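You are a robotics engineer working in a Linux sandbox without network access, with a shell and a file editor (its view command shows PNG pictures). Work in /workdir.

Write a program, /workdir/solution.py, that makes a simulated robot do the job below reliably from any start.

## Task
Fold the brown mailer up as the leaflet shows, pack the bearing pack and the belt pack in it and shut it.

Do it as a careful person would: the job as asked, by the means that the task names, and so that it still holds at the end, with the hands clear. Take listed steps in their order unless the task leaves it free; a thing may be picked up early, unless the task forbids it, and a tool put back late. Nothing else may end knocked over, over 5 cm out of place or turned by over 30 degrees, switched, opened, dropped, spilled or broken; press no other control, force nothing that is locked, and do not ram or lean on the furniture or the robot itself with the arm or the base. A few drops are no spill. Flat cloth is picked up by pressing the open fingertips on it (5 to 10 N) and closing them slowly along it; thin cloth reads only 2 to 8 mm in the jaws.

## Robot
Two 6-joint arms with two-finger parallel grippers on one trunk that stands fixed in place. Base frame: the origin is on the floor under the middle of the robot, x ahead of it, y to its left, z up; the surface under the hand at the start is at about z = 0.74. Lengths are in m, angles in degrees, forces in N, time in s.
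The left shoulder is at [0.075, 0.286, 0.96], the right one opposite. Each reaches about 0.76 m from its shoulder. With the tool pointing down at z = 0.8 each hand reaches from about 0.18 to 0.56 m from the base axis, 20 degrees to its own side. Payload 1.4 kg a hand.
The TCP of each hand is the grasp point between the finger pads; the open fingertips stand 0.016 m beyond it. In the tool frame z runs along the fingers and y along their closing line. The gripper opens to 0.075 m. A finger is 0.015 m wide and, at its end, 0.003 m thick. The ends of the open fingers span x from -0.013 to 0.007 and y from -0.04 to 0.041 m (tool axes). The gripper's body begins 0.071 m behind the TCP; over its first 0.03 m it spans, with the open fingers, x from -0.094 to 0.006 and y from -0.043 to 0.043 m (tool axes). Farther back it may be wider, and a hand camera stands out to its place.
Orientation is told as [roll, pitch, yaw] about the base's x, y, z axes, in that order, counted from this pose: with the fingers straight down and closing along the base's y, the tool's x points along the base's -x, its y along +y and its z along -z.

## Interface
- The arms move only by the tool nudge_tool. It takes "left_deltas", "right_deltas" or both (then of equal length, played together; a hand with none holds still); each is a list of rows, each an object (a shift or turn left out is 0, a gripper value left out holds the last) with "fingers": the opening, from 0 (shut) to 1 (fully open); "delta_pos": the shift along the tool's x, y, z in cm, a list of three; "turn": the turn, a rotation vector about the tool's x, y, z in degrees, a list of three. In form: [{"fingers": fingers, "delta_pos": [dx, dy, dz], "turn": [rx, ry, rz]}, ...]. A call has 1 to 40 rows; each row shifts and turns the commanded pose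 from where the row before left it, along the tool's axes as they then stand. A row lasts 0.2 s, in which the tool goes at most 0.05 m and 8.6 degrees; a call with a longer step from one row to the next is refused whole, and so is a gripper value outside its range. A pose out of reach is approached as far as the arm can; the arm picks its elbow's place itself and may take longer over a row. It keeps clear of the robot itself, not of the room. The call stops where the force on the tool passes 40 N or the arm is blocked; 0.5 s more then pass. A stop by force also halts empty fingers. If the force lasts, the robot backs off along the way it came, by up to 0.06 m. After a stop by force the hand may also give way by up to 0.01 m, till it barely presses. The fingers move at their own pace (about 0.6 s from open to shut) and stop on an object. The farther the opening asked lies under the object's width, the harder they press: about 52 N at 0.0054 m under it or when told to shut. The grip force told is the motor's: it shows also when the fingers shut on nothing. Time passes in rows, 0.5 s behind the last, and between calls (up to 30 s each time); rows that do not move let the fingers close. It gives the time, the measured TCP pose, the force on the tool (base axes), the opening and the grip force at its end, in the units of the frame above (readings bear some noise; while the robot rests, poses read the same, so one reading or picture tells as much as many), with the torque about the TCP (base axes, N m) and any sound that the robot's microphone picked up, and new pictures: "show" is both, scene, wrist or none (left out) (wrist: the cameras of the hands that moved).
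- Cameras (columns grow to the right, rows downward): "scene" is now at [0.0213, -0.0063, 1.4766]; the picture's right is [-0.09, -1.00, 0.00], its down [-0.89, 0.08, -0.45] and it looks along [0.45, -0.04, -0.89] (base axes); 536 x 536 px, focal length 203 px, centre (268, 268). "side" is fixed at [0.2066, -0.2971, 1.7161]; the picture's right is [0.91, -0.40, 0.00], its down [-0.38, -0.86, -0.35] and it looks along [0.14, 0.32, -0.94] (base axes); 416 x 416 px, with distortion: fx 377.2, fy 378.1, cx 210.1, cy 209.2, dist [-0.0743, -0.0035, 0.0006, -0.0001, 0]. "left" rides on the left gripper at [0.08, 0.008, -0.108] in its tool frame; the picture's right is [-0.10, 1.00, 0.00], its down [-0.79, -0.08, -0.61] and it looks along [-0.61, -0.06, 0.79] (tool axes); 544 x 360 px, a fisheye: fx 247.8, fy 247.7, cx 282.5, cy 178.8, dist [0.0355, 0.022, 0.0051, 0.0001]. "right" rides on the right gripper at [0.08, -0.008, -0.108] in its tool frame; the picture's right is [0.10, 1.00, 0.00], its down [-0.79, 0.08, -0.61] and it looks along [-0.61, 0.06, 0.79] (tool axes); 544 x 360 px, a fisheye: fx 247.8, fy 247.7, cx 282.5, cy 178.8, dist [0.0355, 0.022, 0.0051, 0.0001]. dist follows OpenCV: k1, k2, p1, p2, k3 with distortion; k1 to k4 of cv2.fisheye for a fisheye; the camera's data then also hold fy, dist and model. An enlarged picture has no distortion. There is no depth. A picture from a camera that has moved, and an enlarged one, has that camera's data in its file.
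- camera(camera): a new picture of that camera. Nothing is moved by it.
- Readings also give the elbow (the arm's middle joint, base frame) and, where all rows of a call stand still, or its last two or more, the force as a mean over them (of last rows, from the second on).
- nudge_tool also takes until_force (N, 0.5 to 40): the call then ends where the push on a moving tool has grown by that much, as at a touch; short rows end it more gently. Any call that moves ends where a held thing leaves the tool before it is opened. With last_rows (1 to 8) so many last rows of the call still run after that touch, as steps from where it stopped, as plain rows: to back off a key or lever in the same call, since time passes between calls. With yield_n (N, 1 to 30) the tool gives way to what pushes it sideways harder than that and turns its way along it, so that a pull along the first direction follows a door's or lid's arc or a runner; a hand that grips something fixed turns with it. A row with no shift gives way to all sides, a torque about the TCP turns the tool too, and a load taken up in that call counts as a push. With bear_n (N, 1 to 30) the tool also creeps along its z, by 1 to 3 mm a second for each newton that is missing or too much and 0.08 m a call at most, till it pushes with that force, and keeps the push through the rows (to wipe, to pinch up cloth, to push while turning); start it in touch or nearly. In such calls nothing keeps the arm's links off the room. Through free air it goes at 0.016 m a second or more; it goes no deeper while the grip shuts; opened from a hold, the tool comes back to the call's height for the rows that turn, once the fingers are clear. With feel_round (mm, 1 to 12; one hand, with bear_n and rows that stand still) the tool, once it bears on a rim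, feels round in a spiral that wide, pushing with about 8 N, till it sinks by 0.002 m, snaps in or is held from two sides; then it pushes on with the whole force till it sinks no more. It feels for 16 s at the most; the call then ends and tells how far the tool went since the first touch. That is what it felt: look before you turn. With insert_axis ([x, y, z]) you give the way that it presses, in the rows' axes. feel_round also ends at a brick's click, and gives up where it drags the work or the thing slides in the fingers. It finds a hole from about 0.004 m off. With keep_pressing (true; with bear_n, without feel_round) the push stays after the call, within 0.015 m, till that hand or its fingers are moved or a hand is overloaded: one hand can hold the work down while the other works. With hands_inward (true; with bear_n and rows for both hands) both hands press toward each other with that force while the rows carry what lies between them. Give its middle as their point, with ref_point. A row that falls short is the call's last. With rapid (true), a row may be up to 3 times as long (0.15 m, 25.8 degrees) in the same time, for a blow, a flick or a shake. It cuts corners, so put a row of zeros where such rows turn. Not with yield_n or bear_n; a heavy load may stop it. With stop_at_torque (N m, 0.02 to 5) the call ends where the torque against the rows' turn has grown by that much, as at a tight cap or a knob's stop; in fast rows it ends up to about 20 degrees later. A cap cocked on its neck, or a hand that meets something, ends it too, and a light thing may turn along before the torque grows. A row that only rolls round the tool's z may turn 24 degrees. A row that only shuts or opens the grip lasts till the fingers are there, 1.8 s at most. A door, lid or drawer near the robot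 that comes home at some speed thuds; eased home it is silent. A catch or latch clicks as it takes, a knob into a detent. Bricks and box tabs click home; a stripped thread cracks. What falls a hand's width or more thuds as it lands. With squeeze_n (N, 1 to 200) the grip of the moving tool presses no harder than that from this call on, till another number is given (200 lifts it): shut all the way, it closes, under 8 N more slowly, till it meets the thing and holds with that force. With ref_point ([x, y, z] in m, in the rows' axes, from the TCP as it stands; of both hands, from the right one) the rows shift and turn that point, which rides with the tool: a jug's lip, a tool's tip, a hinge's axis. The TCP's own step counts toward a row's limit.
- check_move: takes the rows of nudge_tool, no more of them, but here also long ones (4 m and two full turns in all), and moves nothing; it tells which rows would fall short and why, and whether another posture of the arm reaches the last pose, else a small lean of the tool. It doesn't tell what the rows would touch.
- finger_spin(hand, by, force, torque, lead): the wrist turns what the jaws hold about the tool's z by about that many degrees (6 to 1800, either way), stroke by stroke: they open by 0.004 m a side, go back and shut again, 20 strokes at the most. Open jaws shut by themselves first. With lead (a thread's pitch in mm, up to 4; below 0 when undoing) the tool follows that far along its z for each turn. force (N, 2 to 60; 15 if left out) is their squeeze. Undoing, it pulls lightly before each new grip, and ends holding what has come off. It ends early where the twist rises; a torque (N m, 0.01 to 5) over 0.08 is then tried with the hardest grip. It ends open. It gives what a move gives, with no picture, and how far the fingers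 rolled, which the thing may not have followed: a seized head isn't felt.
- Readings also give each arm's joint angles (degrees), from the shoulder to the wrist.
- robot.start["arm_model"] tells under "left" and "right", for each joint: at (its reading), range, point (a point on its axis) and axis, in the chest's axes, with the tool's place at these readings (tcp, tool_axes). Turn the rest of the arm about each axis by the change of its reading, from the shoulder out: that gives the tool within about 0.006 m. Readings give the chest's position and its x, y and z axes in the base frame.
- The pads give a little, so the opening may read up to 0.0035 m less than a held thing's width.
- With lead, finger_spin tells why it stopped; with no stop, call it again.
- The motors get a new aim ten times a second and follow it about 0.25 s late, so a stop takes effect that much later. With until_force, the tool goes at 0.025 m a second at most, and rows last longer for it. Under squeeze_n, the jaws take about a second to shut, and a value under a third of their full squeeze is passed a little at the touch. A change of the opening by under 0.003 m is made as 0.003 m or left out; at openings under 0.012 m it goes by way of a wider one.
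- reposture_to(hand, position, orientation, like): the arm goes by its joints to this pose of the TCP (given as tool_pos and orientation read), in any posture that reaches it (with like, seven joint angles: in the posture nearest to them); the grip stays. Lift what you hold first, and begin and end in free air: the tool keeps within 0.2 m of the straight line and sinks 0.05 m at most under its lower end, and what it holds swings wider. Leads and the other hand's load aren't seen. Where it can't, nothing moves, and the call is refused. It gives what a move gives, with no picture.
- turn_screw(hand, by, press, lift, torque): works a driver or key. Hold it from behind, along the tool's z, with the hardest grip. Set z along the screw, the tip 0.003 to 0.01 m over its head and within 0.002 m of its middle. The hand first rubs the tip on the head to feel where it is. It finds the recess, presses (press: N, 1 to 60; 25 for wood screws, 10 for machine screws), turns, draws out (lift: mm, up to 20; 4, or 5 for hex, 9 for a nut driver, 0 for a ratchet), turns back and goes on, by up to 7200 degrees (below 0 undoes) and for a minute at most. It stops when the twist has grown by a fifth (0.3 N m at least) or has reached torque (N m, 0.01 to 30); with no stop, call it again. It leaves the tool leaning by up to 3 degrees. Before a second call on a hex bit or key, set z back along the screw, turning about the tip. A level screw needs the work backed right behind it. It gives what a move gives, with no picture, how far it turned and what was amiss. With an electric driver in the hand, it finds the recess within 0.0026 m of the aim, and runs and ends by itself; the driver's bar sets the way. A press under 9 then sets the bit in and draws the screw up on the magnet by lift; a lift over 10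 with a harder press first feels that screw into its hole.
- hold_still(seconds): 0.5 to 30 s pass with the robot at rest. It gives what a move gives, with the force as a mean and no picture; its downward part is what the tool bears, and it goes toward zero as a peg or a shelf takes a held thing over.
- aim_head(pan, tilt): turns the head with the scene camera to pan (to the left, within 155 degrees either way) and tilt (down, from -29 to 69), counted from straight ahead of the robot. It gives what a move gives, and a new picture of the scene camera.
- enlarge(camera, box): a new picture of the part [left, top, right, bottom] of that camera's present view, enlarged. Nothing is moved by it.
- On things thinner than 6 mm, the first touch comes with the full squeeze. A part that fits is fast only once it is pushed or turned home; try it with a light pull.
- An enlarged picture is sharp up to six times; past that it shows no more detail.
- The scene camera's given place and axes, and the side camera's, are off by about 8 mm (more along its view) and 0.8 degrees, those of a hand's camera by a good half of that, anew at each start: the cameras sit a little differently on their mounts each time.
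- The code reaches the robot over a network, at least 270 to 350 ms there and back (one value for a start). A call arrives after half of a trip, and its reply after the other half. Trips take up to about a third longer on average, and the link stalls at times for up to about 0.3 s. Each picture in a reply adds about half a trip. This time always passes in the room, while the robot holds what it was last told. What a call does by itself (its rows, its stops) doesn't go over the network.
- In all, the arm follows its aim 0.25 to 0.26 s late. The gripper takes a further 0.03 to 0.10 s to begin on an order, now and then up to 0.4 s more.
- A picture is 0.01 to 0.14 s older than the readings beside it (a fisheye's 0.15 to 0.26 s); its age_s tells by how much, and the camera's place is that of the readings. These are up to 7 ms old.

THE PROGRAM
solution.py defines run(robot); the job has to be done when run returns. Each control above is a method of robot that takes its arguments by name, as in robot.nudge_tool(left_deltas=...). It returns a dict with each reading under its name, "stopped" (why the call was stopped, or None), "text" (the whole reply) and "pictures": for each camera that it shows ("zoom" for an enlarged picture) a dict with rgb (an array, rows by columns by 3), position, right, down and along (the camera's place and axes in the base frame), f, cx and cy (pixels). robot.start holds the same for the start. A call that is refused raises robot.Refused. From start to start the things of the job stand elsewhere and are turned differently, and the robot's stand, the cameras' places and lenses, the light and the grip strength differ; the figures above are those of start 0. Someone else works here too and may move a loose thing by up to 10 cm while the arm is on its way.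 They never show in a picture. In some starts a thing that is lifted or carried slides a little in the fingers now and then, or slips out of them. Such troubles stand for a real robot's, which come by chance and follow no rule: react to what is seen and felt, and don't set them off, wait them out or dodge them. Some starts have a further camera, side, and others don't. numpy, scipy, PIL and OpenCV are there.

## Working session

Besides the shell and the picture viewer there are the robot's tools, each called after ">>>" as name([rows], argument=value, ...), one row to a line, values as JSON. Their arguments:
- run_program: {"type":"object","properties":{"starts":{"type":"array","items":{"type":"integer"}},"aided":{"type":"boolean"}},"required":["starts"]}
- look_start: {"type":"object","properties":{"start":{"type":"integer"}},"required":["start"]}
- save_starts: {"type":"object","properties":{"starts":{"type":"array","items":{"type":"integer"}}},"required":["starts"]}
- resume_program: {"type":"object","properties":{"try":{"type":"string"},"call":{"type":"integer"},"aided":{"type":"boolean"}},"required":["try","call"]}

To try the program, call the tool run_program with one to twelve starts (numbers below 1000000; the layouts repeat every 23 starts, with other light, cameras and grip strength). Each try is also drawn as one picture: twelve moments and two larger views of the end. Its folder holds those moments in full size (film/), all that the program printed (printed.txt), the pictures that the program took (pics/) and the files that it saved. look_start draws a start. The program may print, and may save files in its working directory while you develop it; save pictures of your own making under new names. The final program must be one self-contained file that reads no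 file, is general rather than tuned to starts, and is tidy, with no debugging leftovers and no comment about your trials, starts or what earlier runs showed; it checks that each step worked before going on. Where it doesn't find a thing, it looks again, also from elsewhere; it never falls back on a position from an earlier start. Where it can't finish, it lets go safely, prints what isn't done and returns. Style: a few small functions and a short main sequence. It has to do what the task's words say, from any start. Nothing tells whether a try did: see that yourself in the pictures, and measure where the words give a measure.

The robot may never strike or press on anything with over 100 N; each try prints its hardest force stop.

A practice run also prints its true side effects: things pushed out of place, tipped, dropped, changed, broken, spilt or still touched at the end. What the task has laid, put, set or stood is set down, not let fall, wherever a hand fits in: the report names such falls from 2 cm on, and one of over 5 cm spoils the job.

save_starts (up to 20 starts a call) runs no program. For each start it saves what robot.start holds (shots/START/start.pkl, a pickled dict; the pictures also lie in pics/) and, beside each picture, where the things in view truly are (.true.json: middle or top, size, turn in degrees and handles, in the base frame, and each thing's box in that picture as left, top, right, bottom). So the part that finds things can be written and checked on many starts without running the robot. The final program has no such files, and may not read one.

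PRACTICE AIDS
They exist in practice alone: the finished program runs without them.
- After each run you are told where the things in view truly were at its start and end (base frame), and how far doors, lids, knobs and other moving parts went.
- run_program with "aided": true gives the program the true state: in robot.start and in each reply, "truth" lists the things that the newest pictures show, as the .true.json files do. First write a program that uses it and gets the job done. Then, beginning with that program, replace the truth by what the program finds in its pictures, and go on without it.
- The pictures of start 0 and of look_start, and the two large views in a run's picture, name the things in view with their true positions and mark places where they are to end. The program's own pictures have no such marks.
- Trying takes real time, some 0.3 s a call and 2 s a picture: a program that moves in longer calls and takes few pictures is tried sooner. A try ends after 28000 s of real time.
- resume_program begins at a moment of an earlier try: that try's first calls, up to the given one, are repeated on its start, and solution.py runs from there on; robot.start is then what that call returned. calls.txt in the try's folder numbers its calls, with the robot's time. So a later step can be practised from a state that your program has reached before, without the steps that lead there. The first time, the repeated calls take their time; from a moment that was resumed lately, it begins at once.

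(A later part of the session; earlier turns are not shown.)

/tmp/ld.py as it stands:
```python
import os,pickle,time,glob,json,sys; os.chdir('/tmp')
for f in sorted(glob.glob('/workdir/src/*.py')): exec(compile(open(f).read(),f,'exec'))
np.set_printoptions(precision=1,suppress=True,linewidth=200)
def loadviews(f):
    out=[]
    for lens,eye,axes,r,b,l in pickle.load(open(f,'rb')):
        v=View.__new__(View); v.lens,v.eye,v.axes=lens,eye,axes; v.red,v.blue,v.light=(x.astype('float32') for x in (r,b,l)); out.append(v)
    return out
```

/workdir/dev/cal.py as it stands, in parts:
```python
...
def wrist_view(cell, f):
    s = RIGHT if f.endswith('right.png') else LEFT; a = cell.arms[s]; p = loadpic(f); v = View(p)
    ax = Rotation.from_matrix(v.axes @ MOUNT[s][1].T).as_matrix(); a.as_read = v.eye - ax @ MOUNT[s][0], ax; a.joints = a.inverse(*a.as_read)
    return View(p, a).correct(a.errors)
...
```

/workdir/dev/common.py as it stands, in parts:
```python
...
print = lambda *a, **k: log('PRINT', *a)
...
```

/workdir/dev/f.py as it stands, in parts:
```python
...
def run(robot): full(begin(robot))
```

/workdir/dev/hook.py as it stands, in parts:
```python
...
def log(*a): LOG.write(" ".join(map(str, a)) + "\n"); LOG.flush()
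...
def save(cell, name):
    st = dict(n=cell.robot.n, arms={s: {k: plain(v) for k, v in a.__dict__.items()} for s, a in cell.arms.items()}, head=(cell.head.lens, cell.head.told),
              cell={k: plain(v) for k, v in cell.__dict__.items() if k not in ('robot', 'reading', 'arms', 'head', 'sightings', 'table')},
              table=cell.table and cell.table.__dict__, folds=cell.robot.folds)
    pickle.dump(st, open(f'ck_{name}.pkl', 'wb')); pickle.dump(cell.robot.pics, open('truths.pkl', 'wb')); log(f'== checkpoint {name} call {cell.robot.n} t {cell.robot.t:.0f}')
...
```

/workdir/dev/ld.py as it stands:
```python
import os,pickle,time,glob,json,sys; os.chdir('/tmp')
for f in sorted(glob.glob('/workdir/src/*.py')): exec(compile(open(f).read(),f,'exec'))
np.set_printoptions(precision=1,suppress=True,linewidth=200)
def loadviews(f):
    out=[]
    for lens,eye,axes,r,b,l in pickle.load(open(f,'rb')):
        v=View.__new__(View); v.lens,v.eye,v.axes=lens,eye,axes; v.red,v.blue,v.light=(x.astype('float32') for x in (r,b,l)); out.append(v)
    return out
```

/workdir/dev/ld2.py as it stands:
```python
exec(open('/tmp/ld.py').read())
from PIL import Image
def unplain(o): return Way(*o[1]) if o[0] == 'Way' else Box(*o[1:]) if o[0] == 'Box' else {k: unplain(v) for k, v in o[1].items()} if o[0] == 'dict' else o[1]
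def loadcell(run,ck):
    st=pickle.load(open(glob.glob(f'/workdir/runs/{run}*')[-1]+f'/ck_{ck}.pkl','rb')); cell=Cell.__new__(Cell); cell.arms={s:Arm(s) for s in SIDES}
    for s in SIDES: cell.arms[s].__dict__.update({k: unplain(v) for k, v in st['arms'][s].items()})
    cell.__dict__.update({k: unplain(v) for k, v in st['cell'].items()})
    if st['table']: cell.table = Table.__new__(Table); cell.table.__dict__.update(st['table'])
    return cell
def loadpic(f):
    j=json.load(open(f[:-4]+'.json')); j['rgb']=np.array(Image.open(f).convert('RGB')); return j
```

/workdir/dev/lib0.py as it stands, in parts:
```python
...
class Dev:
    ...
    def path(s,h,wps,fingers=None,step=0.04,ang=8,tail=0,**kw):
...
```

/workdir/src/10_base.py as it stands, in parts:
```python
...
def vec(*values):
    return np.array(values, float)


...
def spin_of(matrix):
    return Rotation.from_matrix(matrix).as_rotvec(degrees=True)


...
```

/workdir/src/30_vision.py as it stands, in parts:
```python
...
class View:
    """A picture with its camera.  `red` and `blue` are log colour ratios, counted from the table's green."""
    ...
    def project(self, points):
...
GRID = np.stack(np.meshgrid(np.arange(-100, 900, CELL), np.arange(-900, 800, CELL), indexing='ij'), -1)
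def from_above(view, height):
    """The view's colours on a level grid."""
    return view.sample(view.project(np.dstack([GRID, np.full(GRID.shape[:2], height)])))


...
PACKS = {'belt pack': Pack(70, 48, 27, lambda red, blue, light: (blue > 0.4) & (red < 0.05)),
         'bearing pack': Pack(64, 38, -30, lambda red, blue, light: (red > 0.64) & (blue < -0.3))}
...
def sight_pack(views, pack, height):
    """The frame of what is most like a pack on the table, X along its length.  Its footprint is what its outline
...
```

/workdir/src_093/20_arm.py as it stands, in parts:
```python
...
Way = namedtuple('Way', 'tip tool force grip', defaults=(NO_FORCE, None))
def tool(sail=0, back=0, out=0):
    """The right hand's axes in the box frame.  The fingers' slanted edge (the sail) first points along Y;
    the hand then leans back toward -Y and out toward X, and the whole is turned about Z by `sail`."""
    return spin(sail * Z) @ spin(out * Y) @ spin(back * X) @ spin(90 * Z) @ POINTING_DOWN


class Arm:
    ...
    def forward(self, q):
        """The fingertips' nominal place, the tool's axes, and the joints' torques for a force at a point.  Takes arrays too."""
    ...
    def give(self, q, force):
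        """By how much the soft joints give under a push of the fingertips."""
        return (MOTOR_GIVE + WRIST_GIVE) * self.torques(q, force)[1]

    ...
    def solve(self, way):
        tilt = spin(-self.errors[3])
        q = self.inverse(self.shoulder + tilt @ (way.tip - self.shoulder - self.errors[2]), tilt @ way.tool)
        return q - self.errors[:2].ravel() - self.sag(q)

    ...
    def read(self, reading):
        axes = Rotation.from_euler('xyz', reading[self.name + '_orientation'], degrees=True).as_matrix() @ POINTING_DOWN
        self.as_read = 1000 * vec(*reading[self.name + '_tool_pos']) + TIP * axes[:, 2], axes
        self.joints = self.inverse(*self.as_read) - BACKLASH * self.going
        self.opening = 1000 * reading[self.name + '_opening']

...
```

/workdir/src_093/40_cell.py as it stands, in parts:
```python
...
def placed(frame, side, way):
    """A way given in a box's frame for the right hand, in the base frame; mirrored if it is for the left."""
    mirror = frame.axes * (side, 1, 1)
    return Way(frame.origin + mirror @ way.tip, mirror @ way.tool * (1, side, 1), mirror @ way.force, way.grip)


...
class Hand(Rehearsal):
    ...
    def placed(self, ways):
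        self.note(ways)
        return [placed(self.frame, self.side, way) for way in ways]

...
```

```bash
cd /workdir; python3 - <<'E'
import pickle
t=pickle.load(open('runs/094_start80/truths.pkl','rb')); print(type(t),len(t)); 
k=list(t)[-3:] if isinstance(t,dict) else None
print(k); x=t[k[0]] if k else t[-3]
print(str(x)[:1500])
E
grep -n "camera" runs/094_start80/calls.txt | tail -8; ls /tmp/*.py | xargs grep -l sight_pack
```

```text
<class 'list'> 33
None
(87, {('inner', 1): 0.0, ('rim', 1): 0.0, ('outer', 1): -0.0, ('front ear', 1): -0.0, ('back ear', 1): 0.0, ('wing', 1): 0.0, 'front': 0.0, 'back': -0.0, 'lid': -0.0, 'tuck': -0.0, ('front ear', -1): -0.0, ('outer', -1): -0.0, ('back ear', -1): 0.0, ('wing', -1): 0.0, ('rim', -1): 0.0, ('inner', -1): 0.0}, {('inner', 1): 0.0, ('rim', 1): 0.0, ('outer', 1): -0.0, ('front ear', 1): -0.0, ('back ear', 1): 0.0, ('wing', 1): 0.0, 'front': 0.0, 'back': -0.0, 'lid': -0.0, 'tuck': -0.0, ('outer', -1): -0.0, ('front ear', -1): -0.0}, {'brown mailer': {'name': 'brown mailer', 'centre': [0.289, -0.323, 0.741], 'size': [0.176, 0.105, 0.003], 'yaw': -138.0, 'tilt': 0, 'foot_top_z': [0.74, 0.743]}, 'bearing pack': {'name': 'bearing pack', 'centre': [0.403, -0.116, 0.748], 'size': [0.064, 0.038, 0.017], 'yaw': 61.0, 'tilt': 0, 'foot_top_z': [0.74, 0.757]}, 'inside': {'name': 'brown mailer inside', 'top': [0.292, -0.326, 0.743], 'size': [0.132, 0.078], 'yaw': -138.0}, 'belt pack': {'name': 'belt pack', 'centre': [0.279, -0.692, 0.748], 'size': [0.07, 0.048, 0.017], 'yaw': 49.0, 'tilt': 0, 'foot_top_z': [0.74, 0.757]}, 'scrap tray': {'name': 'scrap tray', 'centre': [0.729, -0.138, 0.751], 'size': [0.11, 0.085, 0.022], 'yaw': -135.0, 'tilt': 0, 'foot_top_z': [0.74, 0.762]}, 'leaflet': {'name': 'leaflet', 'centre': [0.577, -0.57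, 0.873], 'size': [0.42, 0.193, 0.265], 'yaw': -139.0, 'tilt': 0, 'foot_top_z': [0.74, 1.005]}})
36:36 72.8 s camera
39:39 77.2 s camera
52:52 102.5 s camera
58:58 113.0 s camera
61:61 117.9 s camera
74:74 145.2 s camera
82:82 162.2 s camera
90:90 179.1 s camera
/tmp/t.py
```

```bash
cd /workdir; cat > dev/packset.py <<'E'
"""collects (view, pack name, true centre, yaw) for wrist and zoom pictures of aided runs -> /tmp/packset.pkl"""
exec(open('/workdir/dev/cal.py').read().split("if __name__")[0])
out=[]
for d in sorted(glob.glob('/workdir/runs/09[1-4]_*')):
    try: cell=loadcell(os.path.basename(d),'cal'); T=pickle.load(open(d+'/truths.pkl','rb'))
    except Exception as e: print(d,e); continue
    calls=[l.split() for l in open(d+'/calls.txt') if l.split()[0].isdigit()]
    cams=[int(c[0]) for c in calls if c[3]=='camera']
    pics=[f for f in sorted(glob.glob(d+'/pics/*.png')) if not os.path.basename(f).startswith('000') and not f.endswith('zoom.png')]
    if len(cams)!=len(pics): print(d,len(cams),len(pics)); continue
    truth={t[0]:t[3] for t in T}
    for n,f in zip(cams,pics):
        if f.endswith('scene.png'): continue
        tr=truth.get(n) or truth.get(n-1)
        if not tr: continue
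        v=wrist_view(cell,f)
        for name in PACKS:
            if name in tr:
                c=1000*np.array(tr[name]['centre']); dist=np.linalg.norm(c-v.eye)
                if dist<260 and c[2]<750: out.append((f,name,c,tr[name]['yaw'],v.eye,v.axes,cell.box.origin[2],dist))
print(len(out)); pickle.dump(out,open('/tmp/packset.pkl','wb'))
E
python3 dev/packset.py; python3 - <<'E'
import pickle
print([t[0] for t in pickle.load(open('/workdir/runs/094_start80/truths.pkl','rb'))])
E
```

```text
/workdir/runs/091_start26 [Errno 2] No such file or directory: '/workdir/runs/091_start26/ck_cal.pkl'
248
[3, 4, 6, 8, 10, 12, 14, 17, 19, 21, 23, 25, 26, 27, 28, 35, 36, 39, 49, 52, 56, 57, 58, 61, 71, 74, 78, 79, 82, 86, 87, 90, 94]
```

```bash
cd /workdir; cat > dev/packeval.py <<'E'
exec(open('/workdir/dev/ld2.py').read())
if len(sys.argv)>1: exec(open(sys.argv[1]).read())
rows=[]
for f,name,c,yaw,eye,axes,h,dist in pickle.load(open('/tmp/packset.pkl','rb')):
    v=View(loadpic(f)); v.eye,v.axes=eye,axes
    u=v.project(c)
    if not (190<u[0]<380 and 30<u[1]<170): continue
    fr=sight_pack([v],PACKS[name],h)
    e=np.nan if fr is None else np.linalg.norm((fr.origin-c)[:2]); a=np.nan if fr is None else (fr.heading-90-yaw+90)%180-90
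    rows.append((e,a))
    if not e<7 or abs(a)>6: print(f[14:],name,u.round(),round(dist),round(e,1),round(a,1))
r=np.array(rows); print(len(r),'miss',np.isnan(r[:,0]).sum(),np.nanmean(r[:,0]),np.nanmean(abs(r[:,1])))
E
python3 dev/packeval.py
```

```text
092_start48/pics/055_left.png bearing pack [291. 116.] 204 8.4 3.0
092_start48/pics/337_right.png belt pack [286.  96.] 185 11.4 -2.7
092_start53/pics/329_right.png belt pack [289.  84.] 180 9.0 0.6
092_start55/pics/055_left.png bearing pack [281. 136.] 206 8.9 -0.3
092_start55/pics/430_right.png belt pack [276.  96.] 196 7.8 2.0
092_start55/pics/449_left.png bearing pack [289.  87.] 184 15.2 1.0
092_start56/pics/056_left.png bearing pack [273. 127.] 212 10.9 -0.7
092_start56/pics/340_right.png belt pack [358. 135.] 232 7.3 0.1
092_start61/pics/038_right.png belt pack [289.  89.] 187 9.2 -1.4
092_start61/pics/056_left.png bearing pack [289.  98.] 192 10.4 -1.6
092_start62/pics/315_left.png bearing pack [284.  82.] 185 11.2 0.9
092_start64/pics/038_left.png bearing pack [268.  99.] 199 9.7 -2.0
092_start66/pics/038_right.png belt pack [304.  97.] 192 14.3 -1.2
092_start66/pics/056_left.png bearing pack [287. 129.] 207 9.1 -1.1
092_start67/pics/038_left.png bearing pack [289. 133.] 206 12.1 0.3
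093_start46/pics/435_left.png bearing pack [277.  89.] 183 9.6 1.7
093_start48/pics/354_right.png belt pack [288. 100.] 187 11.5 -1.8
093_start48/pics/373_left.png bearing pack [288.  81.] 185 7.1 -1.3
093_start50/pics/040_right.png belt pack [307.  86.] 187 9.5 1.0
093_start50/pics/393_right.png belt pack [311.  91.] 191 11.2 -1.1
093_start50/pics/414_left.png bearing pack [263.  85.] 188 7.8 0.0
093_start54/pics/376_left.png bearing pack [272.  84.] 195 9.8 0.1
093_start56/pics/057_left.png bearing pack [272. 127.] 211 10.8 -0.7
093_start56/pics/416_left.png bearing pack [280.  96.] 200 20.6 0.5
093_start57/pics/049_right.png belt pack [278. 119.] 196 9.0 0.7
093_start57/pics/066_left.png bearing pack [272.  85.] 175 7.9 0.9
093_start64/pics/041_left.png bearing pack [292. 120.] 204 11.7 -2.0
093_start64/pics/338_right.png belt pack [271.  79.] 179 10.9 -0.3
093_start64/pics/357_left.png bearing pack [263.  77.] 183 16.3 1.0
093_start65/pics/066_left.png bearing pack [280. 103.] 187 7.1 -1.3
093_start65/pics/401_left.png bearing pack [280.  95.] 183 12.7 -0.9
093_start67/pics/040_left.png bearing pack [291. 133.] 205 10.9 0.3
093_start67/pics/053_left.png bearing pack [289. 128.] 207 12.1 1.0
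093_start67/pics/362_right.png belt pack [290.  90.] 189 10.7 0.5
093_start67/pics/381_left.png bearing pack [287.  89.] 191 19.7 0.6
094_start70/pics/040_right.png belt pack [287.  95.] 187 8.2 -0.4
094_start70/pics/058_left.png bearing pack [293. 126.] 200 7.1 -1.6
094_start70/pics/071_left.png bearing pack [295. 124.] 198 7.1 -0.3
094_start70/pics/327_right.png belt pack [287.  76.] 170 8.5 -0.5
094_start70/pics/346_left.png bearing pack [287.  87.] 186 10.7 -0.0
094_start72/pics/039_right.png belt pack [268.  69.] 179 8.4 -0.9
094_start72/pics/056_left.png bearing pack [270. 107.] 197 8.1 5.0
094_start74/pics/040_left.png bearing pack [295. 138.] 220 17.4 -0.8
094_start75/pics/052_left.png bearing pack [295. 134.] 223 10.2 -0.4
094_start80/pics/049_right.png belt pack [281. 130.] 199 7.9 2.4
094_start80/pics/066_right.png bearing pack [284.  79.] 175 nan nan
094_start80/pics/077_right.png belt pack [279. 104.] 185 11.8 2.2
094_start80/pics/093_right.png bearing pack [283.  81.] 175 nan nan
094_start80/pics/103_right.png bearing pack [287.  80.] 175 nan nan
094_start80/pics/113_right.png bearing pack [288.  80.] 175 nan nan
094_start82/pics/084_right.png bearing pack [291.  76.] 184 nan nan
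094_start82/pics/093_right.png bearing pack [288.  80.] 185 nan nan
094_start82/pics/103_right.png bearing pack [289.  84.] 186 nan nan
094_start83/pics/041_right.png bearing pack [296.  98.] 194 nan nan
094_start83/pics/052_right.png bearing pack [296.  97.] 196 nan nan
094_start83/pics/063_right.png bearing pack [296. 100.] 195 nan nan
094_start83/pics/073_right.png bearing pack [296. 100.] 198 nan nan
094_start84/pics/040_right.png belt pack [287.  85.] 184 8.5 -1.4
094_start84/pics/058_left.png bearing pack [289.  99.] 199 7.4 -1.6
094_start89/pics/040_right.png belt pack [302.  90.] 195 18.6 -1.2
094_start89/pics/057_left.png bearing pack [284. 121.] 203 9.7 -2.0
094_start89/pics/369_right.png belt pack [313.  83.] 189 12.1 -0.5
094_start89/pics/388_left.png bearing pack [282.  82.] 191 11.8 -0.3
094_start91/pics/065_right.png bearing pack [279.  76.] 180 13.9 0.0
108 miss 11 7.994831596941741 1.008907465590644
```

```bash
cd /workdir; cat > /tmp/p1.py <<'E'
def pack_outlines(view, pack, level):
    """Outlines on a level of what has a pack's colour: by itself, and with the pale label and glare near it or farther round."""
    red, blue, light = from_above(view, level)
    own = pack.is_its_colour(red, blue, light).astype('uint8')
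    pale = (blue + 0.3 * red > 0.1) & (light > view.table_light - 0.45)
    masks = [cv2.morphologyEx(own, cv2.MORPH_CLOSE, np.ones((11, 11)))]
    masks += [cv2.morphologyEx(own | pale & cv2.dilate(own, np.ones((size, size))), cv2.MORPH_CLOSE, np.ones((3, 3))) for size in (23, 55)]
    return [[cv2.convexHull(GRID[c[:, 0, 1], c[:, 0, 0]].astype('float32'))
             for c in cv2.findContours(mask, cv2.RETR_EXTERNAL, cv2.CHAIN_APPROX_NONE)[0] if len(c) > 30] for mask in masks]
E
python3 dev/packeval.py /tmp/p1.py | tail -22; cat > /tmp/t.py <<'E'
exec(open('/workdir/dev/ld2.py').read())
ims=[]
for f in ['094_start80/pics/103_right.png','094_start82/pics/103_right.png','094_start83/pics/073_right.png']:
    p=loadpic('/workdir/runs/'+f); v=View(p); red,blue,light=v.red,v.blue,v.light
    own=PACKS['bearing pack'].is_its_colour(red,blue,light); pale=(blue + 0.3 * red > 0.1) & (light > v.table_light - 0.45)
    im=p['rgb'].copy(); im[pale]=(255,255,0); im[own]=(255,0,255); ims.append(np.hstack([p['rgb'][:180,200:380],im[:180,200:380]]))
    print(v.table_light); print(np.round(100*np.c_[red[50:130:8,272],blue[50:130:8,272],light[50:130:8,272]]).T)
Image.fromarray(np.hstack(ims)).save('/tmp/a.png')
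E
python3 /tmp/t.py
```

```text
094_start70/pics/058_left.png bearing pack [293. 126.] 200 7.1 -1.6
094_start70/pics/071_left.png bearing pack [295. 124.] 198 7.1 -0.3
094_start70/pics/327_right.png belt pack [287.  76.] 170 8.5 -0.5
094_start70/pics/346_left.png bearing pack [287.  87.] 186 10.7 -0.0
094_start72/pics/039_right.png belt pack [268.  69.] 179 8.4 -0.9
094_start72/pics/056_left.png bearing pack [270. 107.] 197 8.1 5.0
094_start74/pics/040_left.png bearing pack [295. 138.] 220 17.4 -0.8
094_start75/pics/052_left.png bearing pack [295. 134.] 223 10.2 -0.4
094_start80/pics/049_right.png belt pack [281. 130.] 199 7.9 2.4
094_start80/pics/077_right.png belt pack [279. 104.] 185 11.8 2.2
094_start83/pics/041_right.png bearing pack [296.  98.] 194 12.9 1.2
094_start83/pics/052_right.png bearing pack [296.  97.] 196 13.1 1.2
094_start83/pics/063_right.png bearing pack [296. 100.] 195 13.1 1.2
094_start83/pics/073_right.png bearing pack [296. 100.] 198 12.5 1.2
094_start84/pics/040_right.png belt pack [287.  85.] 184 8.5 -1.4
094_start84/pics/058_left.png bearing pack [289.  99.] 199 7.4 -1.6
094_start89/pics/040_right.png belt pack [302.  90.] 195 18.6 -1.2
094_start89/pics/057_left.png bearing pack [284. 121.] 203 9.7 -2.0
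094_start89/pics/369_right.png belt pack [313.  83.] 189 12.1 -0.5
094_start89/pics/388_left.png bearing pack [282.  82.] 191 11.8 -0.3
094_start91/pics/065_right.png bearing pack [279.  76.] 180 13.9 0.0
108 miss 0 8.072500434275806 1.004362839239615
4.959895
[[ 93.  95.  44.  45.  44.  31.  32.  31.  34.  -0.]
 [-53. -51.  11.   7.   7.  11.  11.  12.  13.   0.]
 [348. 358. 519. 514. 514. 533. 536. 535. 531. 496.]]
4.9009576
[[ 96.  92.  40.  16.  14.  14.  13.  13.  14.   5.]
 [-56. -50.  13.  18.  20.  20.  20.  20.  20.   6.]
 [337. 357. 509. 543. 555. 556. 555. 555. 556. 507.]]
5.144964
[[  4.   9.  26.  89.  64.  37.  24.  18.  20.  18.]
 [ -7. -13. -21. -60.  -5.   3.   7.  11.  10.  10.]
 [481. 449. 398. 382. 493. 525. 538. 544. 543. 545.]]
```

View /tmp/a.png

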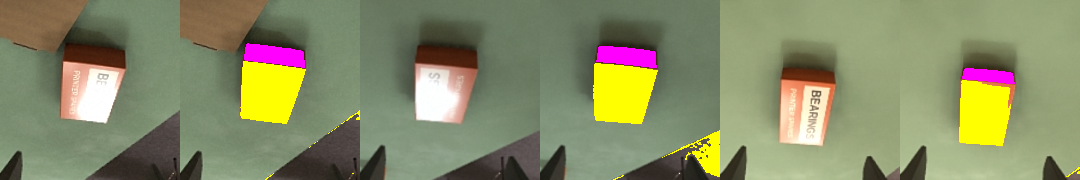

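```bash
cd /workdir; grep -h "share" runs/09[34]*/log.txt | awk '{print $1,$4}' | sort | awk '$2>0.05{printf "%s:%s ", substr($1,1,4), $2}'; echo; for s in 72 75; do echo == $s; awk '/-- crease the lid/{c++} c==1' runs/094_start$s/log.txt | cut -c1-230 | head -32; done
```

```text
bear:0.56 bear:0.57 bear:0.60 bear:0.60 bear:0.61 bear:0.62 bear:0.63 bear:0.63 bear:0.64 bear:0.65 bear:0.67 bear:0.73 belt:0.35 belt:0.39 belt:0.39 belt:0.40 belt:0.41 belt:0.41 belt:0.43 belt:0.44 belt:0.46 belt:0.46 belt:0.50 belt:0.51 
== 72
-- crease the lid crease_lid 1 4
== checkpoint pre2_59 call 59 t 122
  [60] TRUE back=-0
  [61] TRUE back=-0
62 128s r aim [ 97.  17. 140.] err [ 0.5 -3.6 -0.3] F [ 7. -3. -2.] o 74.8 
  [63] TRUE back=-0
64 132s r aim [133.  73. 120.] err [ 2.7 -1.4 -0.6] F [-0.  0.  3.] o 74.8 
  [65] TRUE back=-0
66 136s r aim [ 84.  79. 110.] err [ 2.9  1.1 -1.1] F [-4.  6. -0.] o 74.8 
  [67] TRUE back=-0
68 139s r aim [107.  -0. 120.] err [ 2.1  1.2 -0.8] F [ 7. -1. -0.] o 74.8 
  [69] TRUE back=-0
70 143s r aim [ 89. -11. 130.] err [ 1.6  2.1 -1.7] F [-6.  1.  0.] o 74.8 
  [71] TRUE back=-0
73 151s l aim [-29. -73. 140.] err [ 3.  -0.9 -0.6] F [-1. -9. -2.] o 74.6 
  [74] TRUE back=-0
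75 154s l aim [-96. -76. 120.] err [-0.4 -2.7 -4.1] F [-3.  9. -1.] o 74.6 
  [76] TRUE back=-0
77 158s l aim [-76. -30. 110.] err [-2.7 -1.9 -3.8] F [-3.  8. -0.] o 74.6 
  [78] TRUE back=-0
79 161s l aim [-19. -91. 120.] err [-1.  -0.7 -0.1] F [-6. -8. -2.] o 74.6 
  [80] TRUE back=-0
81 165s l aim [ -2. -81. 130.] err [-2.9 -0.8 -1.6] F [2. 6. 0.] o 74.6 
  [82] TRUE back=-0
== checkpoint j1 call 83 t 169
== 75
-- crease the lid crease_lid 1 8
== checkpoint pre2_65 call 65 t 142
  [66] TRUE back=-0
  [67] TRUE back=-0
68 149s r aim [ 98.  21. 140.] err [ 0.7 -7.3  1.8] F [ 6. -3. -1.] o 74.3 
  [69] TRUE back=-0
70 152s r aim [132.  79. 120.] err [ 5.  -1.7 -1.1] F [-0.  1.  4.] o 74.3 
  [71] TRUE back=-0
72 156s r aim [ 82.  83. 110.] err [ 3.2  0.1 -2.1] F [-3.  6. -0.] o 74.3 
  [73] TRUE back=-0
74 160s r aim [109.   5. 120.] err [-0.9  0.1  0.5] F [ 8.  0. -0.] o 74.3 
  [75] TRUE back=-0
76 164s r aim [ 92.  -6. 130.] err [ 1.4  1.2 -2.4] F [-5.  0.  0.] o 74.3 
  [77] TRUE back=-0
79 172s l aim [-25. -65. 140.] err [ 3.2 -0.3 -2.3] F [ -0. -10.  -3.] o 74.8 
  [80] TRUE back=-0
81 175s l aim [-92. -69. 120.] err [-3.  -4.2 -2.5] F [-3.  7. -1.] o 74.8 
  [82] TRUE back=-0
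83 179s l aim [-73. -23. 110.] err [-2.4 -0.3 -2.2] F [-3.  8. -0.] o 74.8 
  [84] TRUE back=-0
85 182s l aim [-15. -82. 120.] err [-0.5 -3.9 -3.6] F [-3. -8. -1.] o 74.8 
  [86] TRUE back=-0
87 186s l aim [  2. -72. 130.] err [-2.5 -0.4 -1.2] F [ 2.  7. -0.] o 74.8 
  [88] TRUE back=-0
== checkpoint j1 call 89 t 190
```

```bash
cd /workdir; for s in 72 75 91; do echo == $s; awk '/-- crease the lid/{c++} c==2' runs/094_start$s/log.txt | cut -c1-260 | head -24; done; echo == 093_64; awk '/-- crease the lid/{c++} c==2' runs/093_start64/log.txt | cut -c1-260 | head -20
```

```text
== 72
-- crease the lid crease_lid 1 4
== checkpoint pre2_83 call 83 t 169
84 176s l aim [-0. 88. 45.] err [ 2.2  1.2 -3.6] F [-1. -8.  2.] o 0.0 
  !! 85 stopped in row 10 (left hand): the arm was blocked (hand on something outside); the commanded pose is now the measured one []
PRINT crease the lid: a move was cut short: stopped in row 10 (left hand): the arm was blocked (hand on something outside); the commanded pose is now the measured one
86 182s l aim [-66.  32. 116.] err [-0.1 -4.8 -5.6] F [ 1.  7. -1.] o 0.0 
  [89] TRUE [0.36, -0.046, 0.742] -37.0 tilt 0 back=0
  seen [364.5 -39.1 742.6] -35.9 lid=-0
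== 75
-- crease the lid crease_lid 1 7
== checkpoint pre2_89 call 89 t 190
90 197s l aim [-0. 88. 45.] err [-0.6 -2.8 -6.5] F [-1. -8.  2.] o 0.0 
  !! 91 stopped in row 10 (left hand): the arm was blocked (hand on something outside); the commanded pose is now the measured one []
PRINT crease the lid: a move was cut short: stopped in row 10 (left hand): the arm was blocked (hand on something outside); the commanded pose is now the measured one
92 203s l aim [-69.  31. 114.] err [ 1.6 -7.6 -7.7] F [-1.  8.  0.] o 0.0 
  [95] TRUE [0.369, -0.032, 0.742] -37.0 tilt 0 back=-0
  seen [359.5 -32.5 745.5] -37.4 lid=-0
== 91
-- crease the lid crease_lid 1 6
== checkpoint pre2_127 call 127 t 316
128 324s l aim [ 0. 88. 45.] err [ 2.7 -0.8 -5.7] F [ 1. -9.  1.] o 0.0 
  !! 129 stopped in row 10 (left hand): the arm was blocked (hand on something outside); the commanded pose is now the measured one []
PRINT crease the lid: a move was cut short: stopped in row 10 (left hand): the arm was blocked (hand on something outside); the commanded pose is now the measured one
130 330s l aim [-65.  32. 117.] err [-1.7 -2.7 -4.4] F [ 0. -1. -4.] o 0.0 
  [133] TRUE [0.372, -0.12, 0.742] -56.0 tilt 0 back=0
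  seen [ 373.3 -123.9  743. ] 303.3 lid=-0
== 093_64
-- crease the lid crease_lid -1 8
== checkpoint pre2_80 call 80 t 175
81 181s r aim [ 0. 88. 45.] err [-1.3 -4.5 -6.7] F [ -1. -10.   1.] o 0.0 
82 184s r aim [ 0. 88.  5.] err [ 0.8 -9.4 -2.5] F [ 2.  1. 24.] o 0.0 
83 187s l aim [-10. 254.  44.] err [-3.9 -3.1 -5.8] F [-8. -7.  0.] o 40.2 
84 190s l aim [-10. 254.   4.] err [-5.2 -2.4 -0.8] F [2. 3. 7.] o 40.2 
85 196s l aim [-10. 234.  59.] err [-3.6  9.2  2. ] F [-8. -8. -0.] o 40.2 
86 198s l aim [-28. 244. 126.] err [ 2.6 -2.1 -1.5] F [ 0. -1. -3.] o 40.2 
88 203s r aim [40. 78. 61.] err [-0.9  2.   3.2] F [-0. -1. -3.] o 0.0 
  [90] TRUE [0.351, 0.03, 0.741] 37.0 tilt 0 back=-0 lid=8
  seen [349.4  36.8 741.7] 38.3 lid=8
== checkpoint j2 call 90 t 208
-- raise the back wall raise_back_wall -1 7
== checkpoint pre3_90 call 90 t 208
91 214s r aim [-0. 10. 45.] err [-2.5 -4.  -1.4] F [-1. -9.  1.] o 60.5 
92 217s r aim [-0. 10.  5.] err [ 1.1 -6.7 -0.7] F [ 2. -3. 23.] o 60.1 
93 221s l aim [-104.  234.   74.] err [ 1.2 -0.6  1.9] F [1. 1. 4.] o 74.9 
94 223s l aim [-34. 238.  44.] err [-0.3 -4.  -0. ] F [-3. -4.  5.] o 74.9 
95 230s l aim [-104.  207.  134.] err [-1.8 -0.4 -2.8] F [ 3.  3. -6.] o 74.9 
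97 237s r aim [40. 10. 62.] err [-0.8  2.   2.1] F [-1. -2. -2.] o 60.5 
```

```bash
cd /workdir; cat > /tmp/t.py <<'E'
exec(open('/workdir/dev/ld2.py').read())
import re
for d in sorted(glob.glob('/workdir/runs/09[34]_*')):
    L=open(d+'/log.txt').read(); run=os.path.basename(d)
    for m in re.finditer(r'-- crease the lid crease_lid (-?1) (\d+)\n== checkpoint (pre2_\d+).*\n(\d+ .*)\n(.*)\n',L):
        if 'r aim' in m[4] and m[1]=='1': continue
        side=-int(m[1]); cell=loadcell(run,m[3]); a=cell.arms[side]
        t=tool(90,28,-26) if run.startswith('094') else tool(90,35,-10)
        w=placed(cell.box,side,Way(vec(0,88,5),t,-15*Z,0)); q=a.solve(w); g=a.give(q,w.force); told=a.forward(q+g)
        print(run,side,q.round(),g,(told[0]-w.tip).round(),round(np.linalg.norm(spin_of(told[1].T@w.tool))),'BLOCKED' if 'blocked' in m[5] else m[5][-45:])
E
python3 /tmp/t.py
```

```text
093_start46 1 [ 39.  58.  71.  40.  53. -86.] [0.  7.1 4.6 4.4 7.5 0.7] [-55. -70. -83.] 19 ] err [ 2.6 -5.7 -4. ] F [ 0. -1. 22.] o 0.0 
093_start47 -1 [ 39.  56.  76.  38.  56. -91.] [0.  7.  4.6 4.8 6.7 0.9] [-55.  68. -83.] 18 ] err [-0.  -6.6 -3.1] F [-0.  1. 22.] o 0.0 
093_start48 1 [ 39.  62.  62.  47.  51. -95.] [0.  7.3 4.8 4.2 8.3 0.9] [-50. -66. -85.] 16 ] err [ 0.7 -9.2 -5. ] F [-0. -2. 22.] o 0.0 
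093_start50 1 [ 40.  57.  73.  35.  54. -86.] [0.  7.3 4.9 6.4 7.1 1. ] [-57. -65. -83.] 17 rr [ -1.  -11.9  -7.2] F [ 1.  1. 22.] o 0.0 
093_start54 -1 [ 41.  62.  62.  46.  55. -90.] [0.  7.3 4.7 4.  7.1 0.7] [-46.  69. -87.] 19 ] err [ 0.3 -9.9 -3.9] F [-0. -1. 21.] o 0.0 
093_start56 1 [ 39.  65.  58.  50.  53. -96.] [0.  7.3 4.7 3.7 7.8 0.9] [-43. -65. -87.] 17 ] err [ 0.7 -8.1 -4. ] F [ 1.  4. 23.] o 0.0 
093_start57 -1 [ 49.  64.  60.  36.  57. -80.] [0.  8.  5.5 8.6 6.  1.2] [-60.  72. -98.] 18 ] err [ 3.1 -9.4 -6.7] F [-0. -2. 21.] o 0.0 
093_start64 1 [ 40.  61.  66.  43.  57. -87.] [0.  7.2 4.7 4.1 6.3 0.6] [-48. -77. -87.] 20 ] err [ 0.8 -9.4 -2.5] F [ 2.  1. 24.] o 0.0 
093_start65 -1 [ 39.  62.  63.  52.  54. -94.] [0.  6.9 4.2 1.1 7.6 0.3] [-39.  73. -85.] 20 ] err [-0.7 -5.8 -0.1] F [-2. -2. 23.] o 0.0 
093_start67 1 [ 39.  63.  61.  46.  57. -86.] [0.  7.4 4.8 4.4 6.4 0.6] [-46. -75. -91.] 21 ] err [ 2.7 -9.1 -5. ] F [ 1.  4. 22.] o 0.0 
094_start70 -1 [ 43.  48.  95.   8.  66. -87.] [ 0.   7.3  5.4 12.6  3.2  2.1] [-91.  97. -98.] 25 ] err [ 0.7 -8.7 -6.6] F [-1. -1. 23.] o 0.0 
094_start72 -1 [ 43.  49.  92.   8.  64. -82.] [ 0.   7.5  5.6 13.   3.6  2.1] [-97.  89. -99.] 26 BLOCKED
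094_start72 -1 [ 43.  49.  93.   7.  64. -82.] [ 0.   7.5  5.5 13.   3.6  2.1] [-97.  89. -99.] 26 BLOCKED
094_start72 -1 [ 43.  49.  94.   7.  64. -82.] [ 0.   7.5  5.5 13.   3.6  2.1] [-97.  89. -99.] 26 BLOCKED
094_start72 -1 [ 43.  49.  94.   7.  64. -82.] [ 0.   7.4  5.5 13.   3.6  2.1] [-96.  89. -98.] 26 BLOCKED
094_start74 -1 [ 42.  51.  89.  13.  61. -94.] [ 0.   7.6  5.6 12.6  4.6  2.3] [-77.  89. -99.] 24 rr [  0.6 -13.6  -8.9] F [ 0. -1. 24.] o 0.0 
094_start75 -1 [ 42.  48.  95.   6.  63. -84.] [ 0.   7.5  5.6 13.3  3.8  2.2] [-86.  92. -98.] 25 BLOCKED
094_start75 -1 [ 42.  48.  95.   6.  63. -84.] [ 0.   7.4  5.6 13.3  3.8  2.2] [-86.  92. -97.] 25 BLOCKED
094_start75 -1 [ 42.  47.  96.   6.  63. -84.] [ 0.   7.4  5.6 13.3  3.8  2.2] [-86.  92. -97.] 25 BLOCKED
094_start75 -1 [ 42.  47.  96.   6.  63. -84.] [ 0.   7.4  5.5 13.3  3.9  2.2] [-86.  92. -96.] 25 BLOCKED
094_start76 1 [ 38.  47.  96.  12.  58. -95.] [ 0.   7.1  5.2 11.1  5.7  2.1] [-83. -85. -88.] 24 rr [ -0.2 -10.5  -8.5] F [ 1.  1. 22.] o 0.0 
094_start81 -1 [ 43.  48.  95.   7.  66. -78.] [ 0.   7.3  5.4 12.5  3.2  1.9] [-94.  97. -98.] 28 BLOCKED
094_start81 -1 [ 43.  48.  96.   6.  66. -78.] [ 0.   7.3  5.4 12.5  3.1  1.9] [-93.  96. -97.] 28 BLOCKED
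094_start81 -1 [ 43.  48.  96.   6.  66. -78.] [ 0.   7.3  5.4 12.6  3.1  1.9] [-93.  96. -97.] 28 BLOCKED
094_start81 -1 [ 43.  47.  97.   6.  66. -78.] [ 0.   7.3  5.4 12.6  3.1  1.9] [-93.  96. -96.] 28 BLOCKED
094_start84 -1 [ 43.  50.  92.  10.  64. -80.] [ 0.   7.3  5.3 11.6  3.8  1.8] [ -89.  104. -102.] 28 BLOCKED
094_start84 -1 [ 43.  50.  92.  10.  64. -80.] [ 0.   7.3  5.3 11.6  3.8  1.8] [ -89.  104. -102.] 28 BLOCKED
094_start84 -1 [ 42.  50.  92.  10.  64. -80.] [ 0.   7.3  5.3 11.6  3.8  1.8] [ -89.  104. -101.] 28 BLOCKED
094_start84 -1 [ 42.  50.  93.  10.  64. -80.] [ 0.   7.3  5.3 11.6  3.9  1.8] [ -89.  104. -101.] 28 rr [ -4.5 -10.3  -7.6] F [-0. -2. 23.] o 0.0 
094_start89 -1 [ 37.  44. 104.  12.  60. -98.] [0.  6.6 4.8 9.8 5.2 1.9] [-75.  90. -86.] 25 ] err [ 0.2 -8.1 -5.2] F [-0. -4. 22.] o 0.0 
094_start91 -1 [  48.   72.   46.   41.   58. -100.] [0.  8.4 5.8 9.8 5.7 1.9] [ -65.  107. -124.] 26 BLOCKED
094_start91 -1 [  48.   72.   47.   41.   58. -100.] [0.  8.4 5.8 9.8 5.8 1.9] [ -64.  107. -123.] 26 BLOCKED
094_start91 -1 [  48.   72.   47.   41.   58. -100.] [0.  8.4 5.8 9.8 5.8 1.9] [ -64.  107. -123.] 26 BLOCKED
094_start91 -1 [  48.   72.   47.   41.   58. -100.] [0.  8.4 5.8 9.8 5.8 1.9] [ -64.  107. -123.] 26 BLOCKED
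```

```bash
cd /workdir; cat /tmp/t3.py; cat /tmp/t6.py; cat dev/plan.py; grep -h "blocked" runs/09[0-4]*/log.txt | grep '!!' | cut -c1-90 | sort | uniq -c | sort -rn | head -20
```

```text
exec(open('/workdir/dev/ld2.py').read())
from functools import partial
def crease_lid(hand, holder, sail=90, back=15, off=70, x=10):
    holder.press(vec(0, 88, 5), tool(90, 35, -10), HOLD, SHUT)
    lift_edge(hand, vec(x, 110.5, 1.5), Y, 154, tool(sail, back, 8 * sin(sail)), 42)
    hand.leave(off)
    holder.leave()
cell=loadcell('093_start68','cal'); cell.packs={}; table=cell.table; box=cell.box
depth, along, turn = (part.ravel() for part in np.meshgrid(np.arange(5, 330, 10), np.arange(100, 800, 20), np.arange(-180, 180, 10)))
origins, turns = (table.edge + depth + 1j * (table.end + along)) * table.inward, table.inward * np.exp(1j * np.radians(turn - 90))
centres = origins + turns * flat(box.middle())
free = (np.min([room_for(cell, centres + turns * point) for point in footprint(box)], 0) > 16) & (table.depth(centres) > 45)
fr=frames_at(cell, origins[free], turns[free])
for kw in (dict(),dict(off=35),dict(back=25),dict(back=25,off=35),dict(back=33,off=35),dict(back=33,off=35,x=30),dict(back=25,off=35,sail=80),dict(back=25,off=35,sail=70)):
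    side=1
    m=Method(partial(crease_lid,**kw),side); c=comfort(cell,m,fr); i=c.argmax(); b=frame_of(fr,i)
    lim=[]
    for s,w in rehearse(m):
        p=placed(b,s,w); a=cell.arms[s]; q=a.inverse(p.tip,p.tool)
        pts=a.outline(p,q); lim.append((round(float(a.margin(p)),1),round(float(table.room(flat(pts),pts[:,2]-743).min()/3),1),s,tuple(w.tip.round()),tuple(q.round())))
    lim.sort(key=lambda l:min(l[:2]))
    print(kw,c.max().round(1),(c>4).sum(),(c>8).sum(),b.origin,round(b.heading),depth[free][i],str(lim[0]).replace('np.float64',''))
exec(open('/workdir/dev/plan.py').read().split("if __name__")[0])
def world(s):
    c=loadcell(s,'cal'); return c.box,c.packs,c.table
class Sim2(Sim):
    def __init__(s,start):
        super().__init__(start); s.parked_swing=loadcell(start,'cal').parked_swing if hasattr(loadcell(start,'cal'),'parked_swing') else {1:-68,-1:0}
Sim_=Sim; Sim=Sim2
for s in sys.argv[1:]: sim(s)
"""python3 dev/plan.py starts... : runs the planner with ideal execution on the saved starts"""
exec(open('/workdir/dev/ld2.py').read())
import types,traceback
REF=loadcell('081_start6','cal'); RT=REF.table
def truth(s):
    T={}
    for f in glob.glob(f'/workdir/shots/{s}/pics/*.true.json'):
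        t=json.load(open(f)); T.update({e['name']:e for e in (t['things'] if isinstance(t,dict) else t)})
    return T
def frame(e,off=90): return Box((*1000*vec(*e['centre'][:2]),740),e['yaw']+off)
SKEW={11:(283,-382),13:(333,-382),14:(283,-382),22:(333,-382)}
def world(s):
    T=truth(s); box=frame(T['brown mailer']); own=glob.glob(f'/workdir/runs/{{08[1-9],09,1}}*_start{s}/ck_cal.pkl')
    own=[f for f in sorted(glob.glob(f'/workdir/runs/*_start{s}/ck_cal.pkl')) if f.split('/')[3]>='081']
    if own: tab=loadcell(own[-1].split('/')[3],'cal').table
    else:
        vs=[View(loadpic(f)) for f in glob.glob(f'/workdir/shots/{s}/pics/*.png') if 'side' not in f and os.path.exists(f[:-4]+'.true.json')]
        green=cv2.morphologyEx(np.any([is_table(*from_above(v,740)) for v in vs if v.lens['model']!='fisheye'],0).astype('uint8'),cv2.MORPH_OPEN,np.ones((9,9)))>0
        tab=Table.__new__(Table); tab.inward=np.exp(1j*np.radians(-45 if s in(11,13,14,22) else 0)); G=flat(GRID[green])/tab.inward; near=abs(flat(GRID[green])-flat(box.origin))<450
        tab.edge=np.percentile(G.real[near],0.2); tab.end=np.percentile(G.imag[near],0.1)
        if s not in (11,13,14,22):
            tab.edge={3:233,5:183,9:233,10:283,2:233,18:233,8:183,4:183,20:183,0:233,1:233,7:233,12:233,6:283,16:283,17:283,19:283,15:333,21:333}.get(s,183+50*round((tab.edge-183)/50)); tab.end=-429 if s in(0,4,17,20) else -479
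        else: tab.edge,tab.end=SKEW[s]
        P=flat(GRID); Q=(RT.edge+tab.depth(P)+1j*(RT.end+tab.from_end(P)))*RT.inward
        tab.free=(RT.room(Q)>0)|(tab.depth(P)<8); tab.clear(0,0)
    return box,{n:frame(T[n]) for n in PACKS},tab
class Sim(Cell):
    def __init__(s,start):
        s.parked_swing={1:-68*(start in SKEW),-1:0}; s.arms={k:Arm(k) for k in SIDES}; s.box,s.packs,s.table=world(start); s.sounds=[]; s.out=[]; s.worst=99
        for k,a in s.arms.items(): a.opening=0; a.aim=s.parking(k); a.joints=a.solve(a.aim)
        for p in s.packs.values(): s.table.clear(flat(p.origin),70)
    def play(s,steps,**k):
        for side,st in steps.items():
            a=s.arms[side]
            for w in st:
                s.worst=min(s.worst,a.margin(w))
                if w.grip is not None: a.opening=w.grip
            a.aim=st[-1]; a.joints=a.solve(a.aim)
    def track(s,*a,**k):
        if 'lid' in a and 'back' in a and s.box.folds.get('back',0)>60 and s.box.folds['lid']>4: s.box.folds['lid']-=6
    def look_from_hand(s,side): pass
    def withdraw(s): s.park(*SIDES)
find_blank=lambda c:None; calibrate=lambda c,s:c.out.append(' cal%d'%sum(c.arms[s].margin(placed(Box((*(c.arms[s].shoulder+unit(t:=(c.box.point(MIDDLE)-c.arms[s].shoulder)*(1,1,0))*np.clip(np.linalg.norm(t)-30,360,450))[:2],740),bearing(*t[:2])-40*s),s,Way(vec(*p),a,grip=75)))>2 for p,a in LOOKOUTS))
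Arm.learn_lag=lambda *a:None; Hand.check_grip=lambda *a:None; check_hold=lambda *a:None; find_packs=lambda *a:True; look_for_pack=lambda *a:None; is_lid_down=lambda c:True
Hand.heard=lambda h,s:len(h.ways)>45
is_packed=lambda c,n: n in c.packs and np.linalg.norm(c.packs[n].origin-c.box.origin)<60
_d,_c,_b,_p=drag_toward,carry_toward,bring_within_reach,pick_up
def drag_toward(c,g): c.out.append('d'); _d(c,g)
def carry_toward(c,g): c.out.append('c'); _c(c,g)
def pick_up(c,n,side,lean,*a): c.out.append(f' P({n[:4]},{"RL"[side<0]},{lean})'); _p(c,n,side,lean,*a)
_w=draw_pack
def draw_pack(h,o=None):
    _w(h)
    if isinstance(h,Hand): h.cell.out.append(' DRAW'); p=min(h.cell.packs.values(),key=lambda p:np.linalg.norm(p.origin-h.frame.origin)); p.origin=h.frame.point((75*h.side,0,0))
def bring_within_reach(c,jobs):
    m=_b(c,jobs); c.out.append(f' {len(JOBS)-len(jobs)}{"RL"[m.side<0]}:{best_method(c,jobs[0].methods)[1]:.0f}'); return m
def sim(start):
    c=Sim(start); t=time.time(); T=c.table
    head=f'{start} e{T.edge:.0f} a{np.degrees(np.angle(T.inward)):.0f} end{T.end:.0f}:'
    try:
        for i,job in enumerate(JOBS):
            c.worst=99; job.do(c,JOBS[i:])
            if c.worst<0: c.out.append(f'[!{c.worst:.0f}]')
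            if 'tuck' in job.folds: c.box.folds['tuck']=55
            if job.name.startswith('fold the back'): c.box.folds['lid']=10
    except Failed as e: c.out.append(f' FAILED {job.name}: {e} '+'>'.join(f.name for f in traceback.extract_tb(e.__traceback__)[2:]))
    except Exception: c.out.append(traceback.format_exc()[-600:])
    print(head,''.join(c.out),f'({time.time()-t:.0f}s)',flush=True); return c
if __name__=='__main__':
    for s in sys.argv[1:]: sim(int(s))
      2   !! 97 stopped in row 10 (left hand): the arm was blocked (hand on something outside); th
      2   !! 91 stopped in row 10 (left hand): the arm was blocked (hand on something outside); th
      2   !! 103 stopped in row 10 (left hand): the arm was blocked (hand on something outside); t
      1   !! 95 stopped in row 10 (left hand): the arm was blocked (hand on something outside); th
      1   !! 89 stopped in row 10 (left hand): the arm was blocked (hand on something outside); th
      1   !! 85 stopped in row 10 (left hand): the arm was blocked (hand on something outside); th
      1   !! 83 stopped in row 10 (left hand): the arm was blocked (hand on something outside); th
      1   !! 77 stopped in row 10 (left hand): the arm was blocked (hand on something outside); th
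      1   !! 180 stopped in row 8 (right hand): the arm was blocked; the commanded pose is now the
      1   !! 179 stopped in row 9 (right hand): the arm was blocked; the commanded pose is now the
      1   !! 175 stopped in row 9 (right hand): the arm was blocked (forearm on something outside)
      1   !! 174 stopped in row 11 (right hand): the arm was blocked (forearm on something outside
      1   !! 167 stopped in row 8 (right hand): the arm was blocked; the commanded pose is now the
      1   !! 166 stopped in row 9 (right hand): the arm was blocked (forearm on something outside)
      1   !! 157 stopped in row 40 (right hand): the arm was blocked (hand on something outside); 
      1   !! 147 stopped in row 10 (left hand): the arm was blocked (hand on something outside); t
      1   !! 141 stopped in row 10 (left hand): the arm was blocked (hand on something outside); t
      1   !! 135 stopped in row 10 (left hand): the arm was blocked (hand on something outside); t
      1   !! 129 stopped in row 10 (left hand): the arm was blocked (hand on something outside); t
      1   !! 127 stopped in row 10 (left hand): the arm was blocked (hand on something outside); t
```

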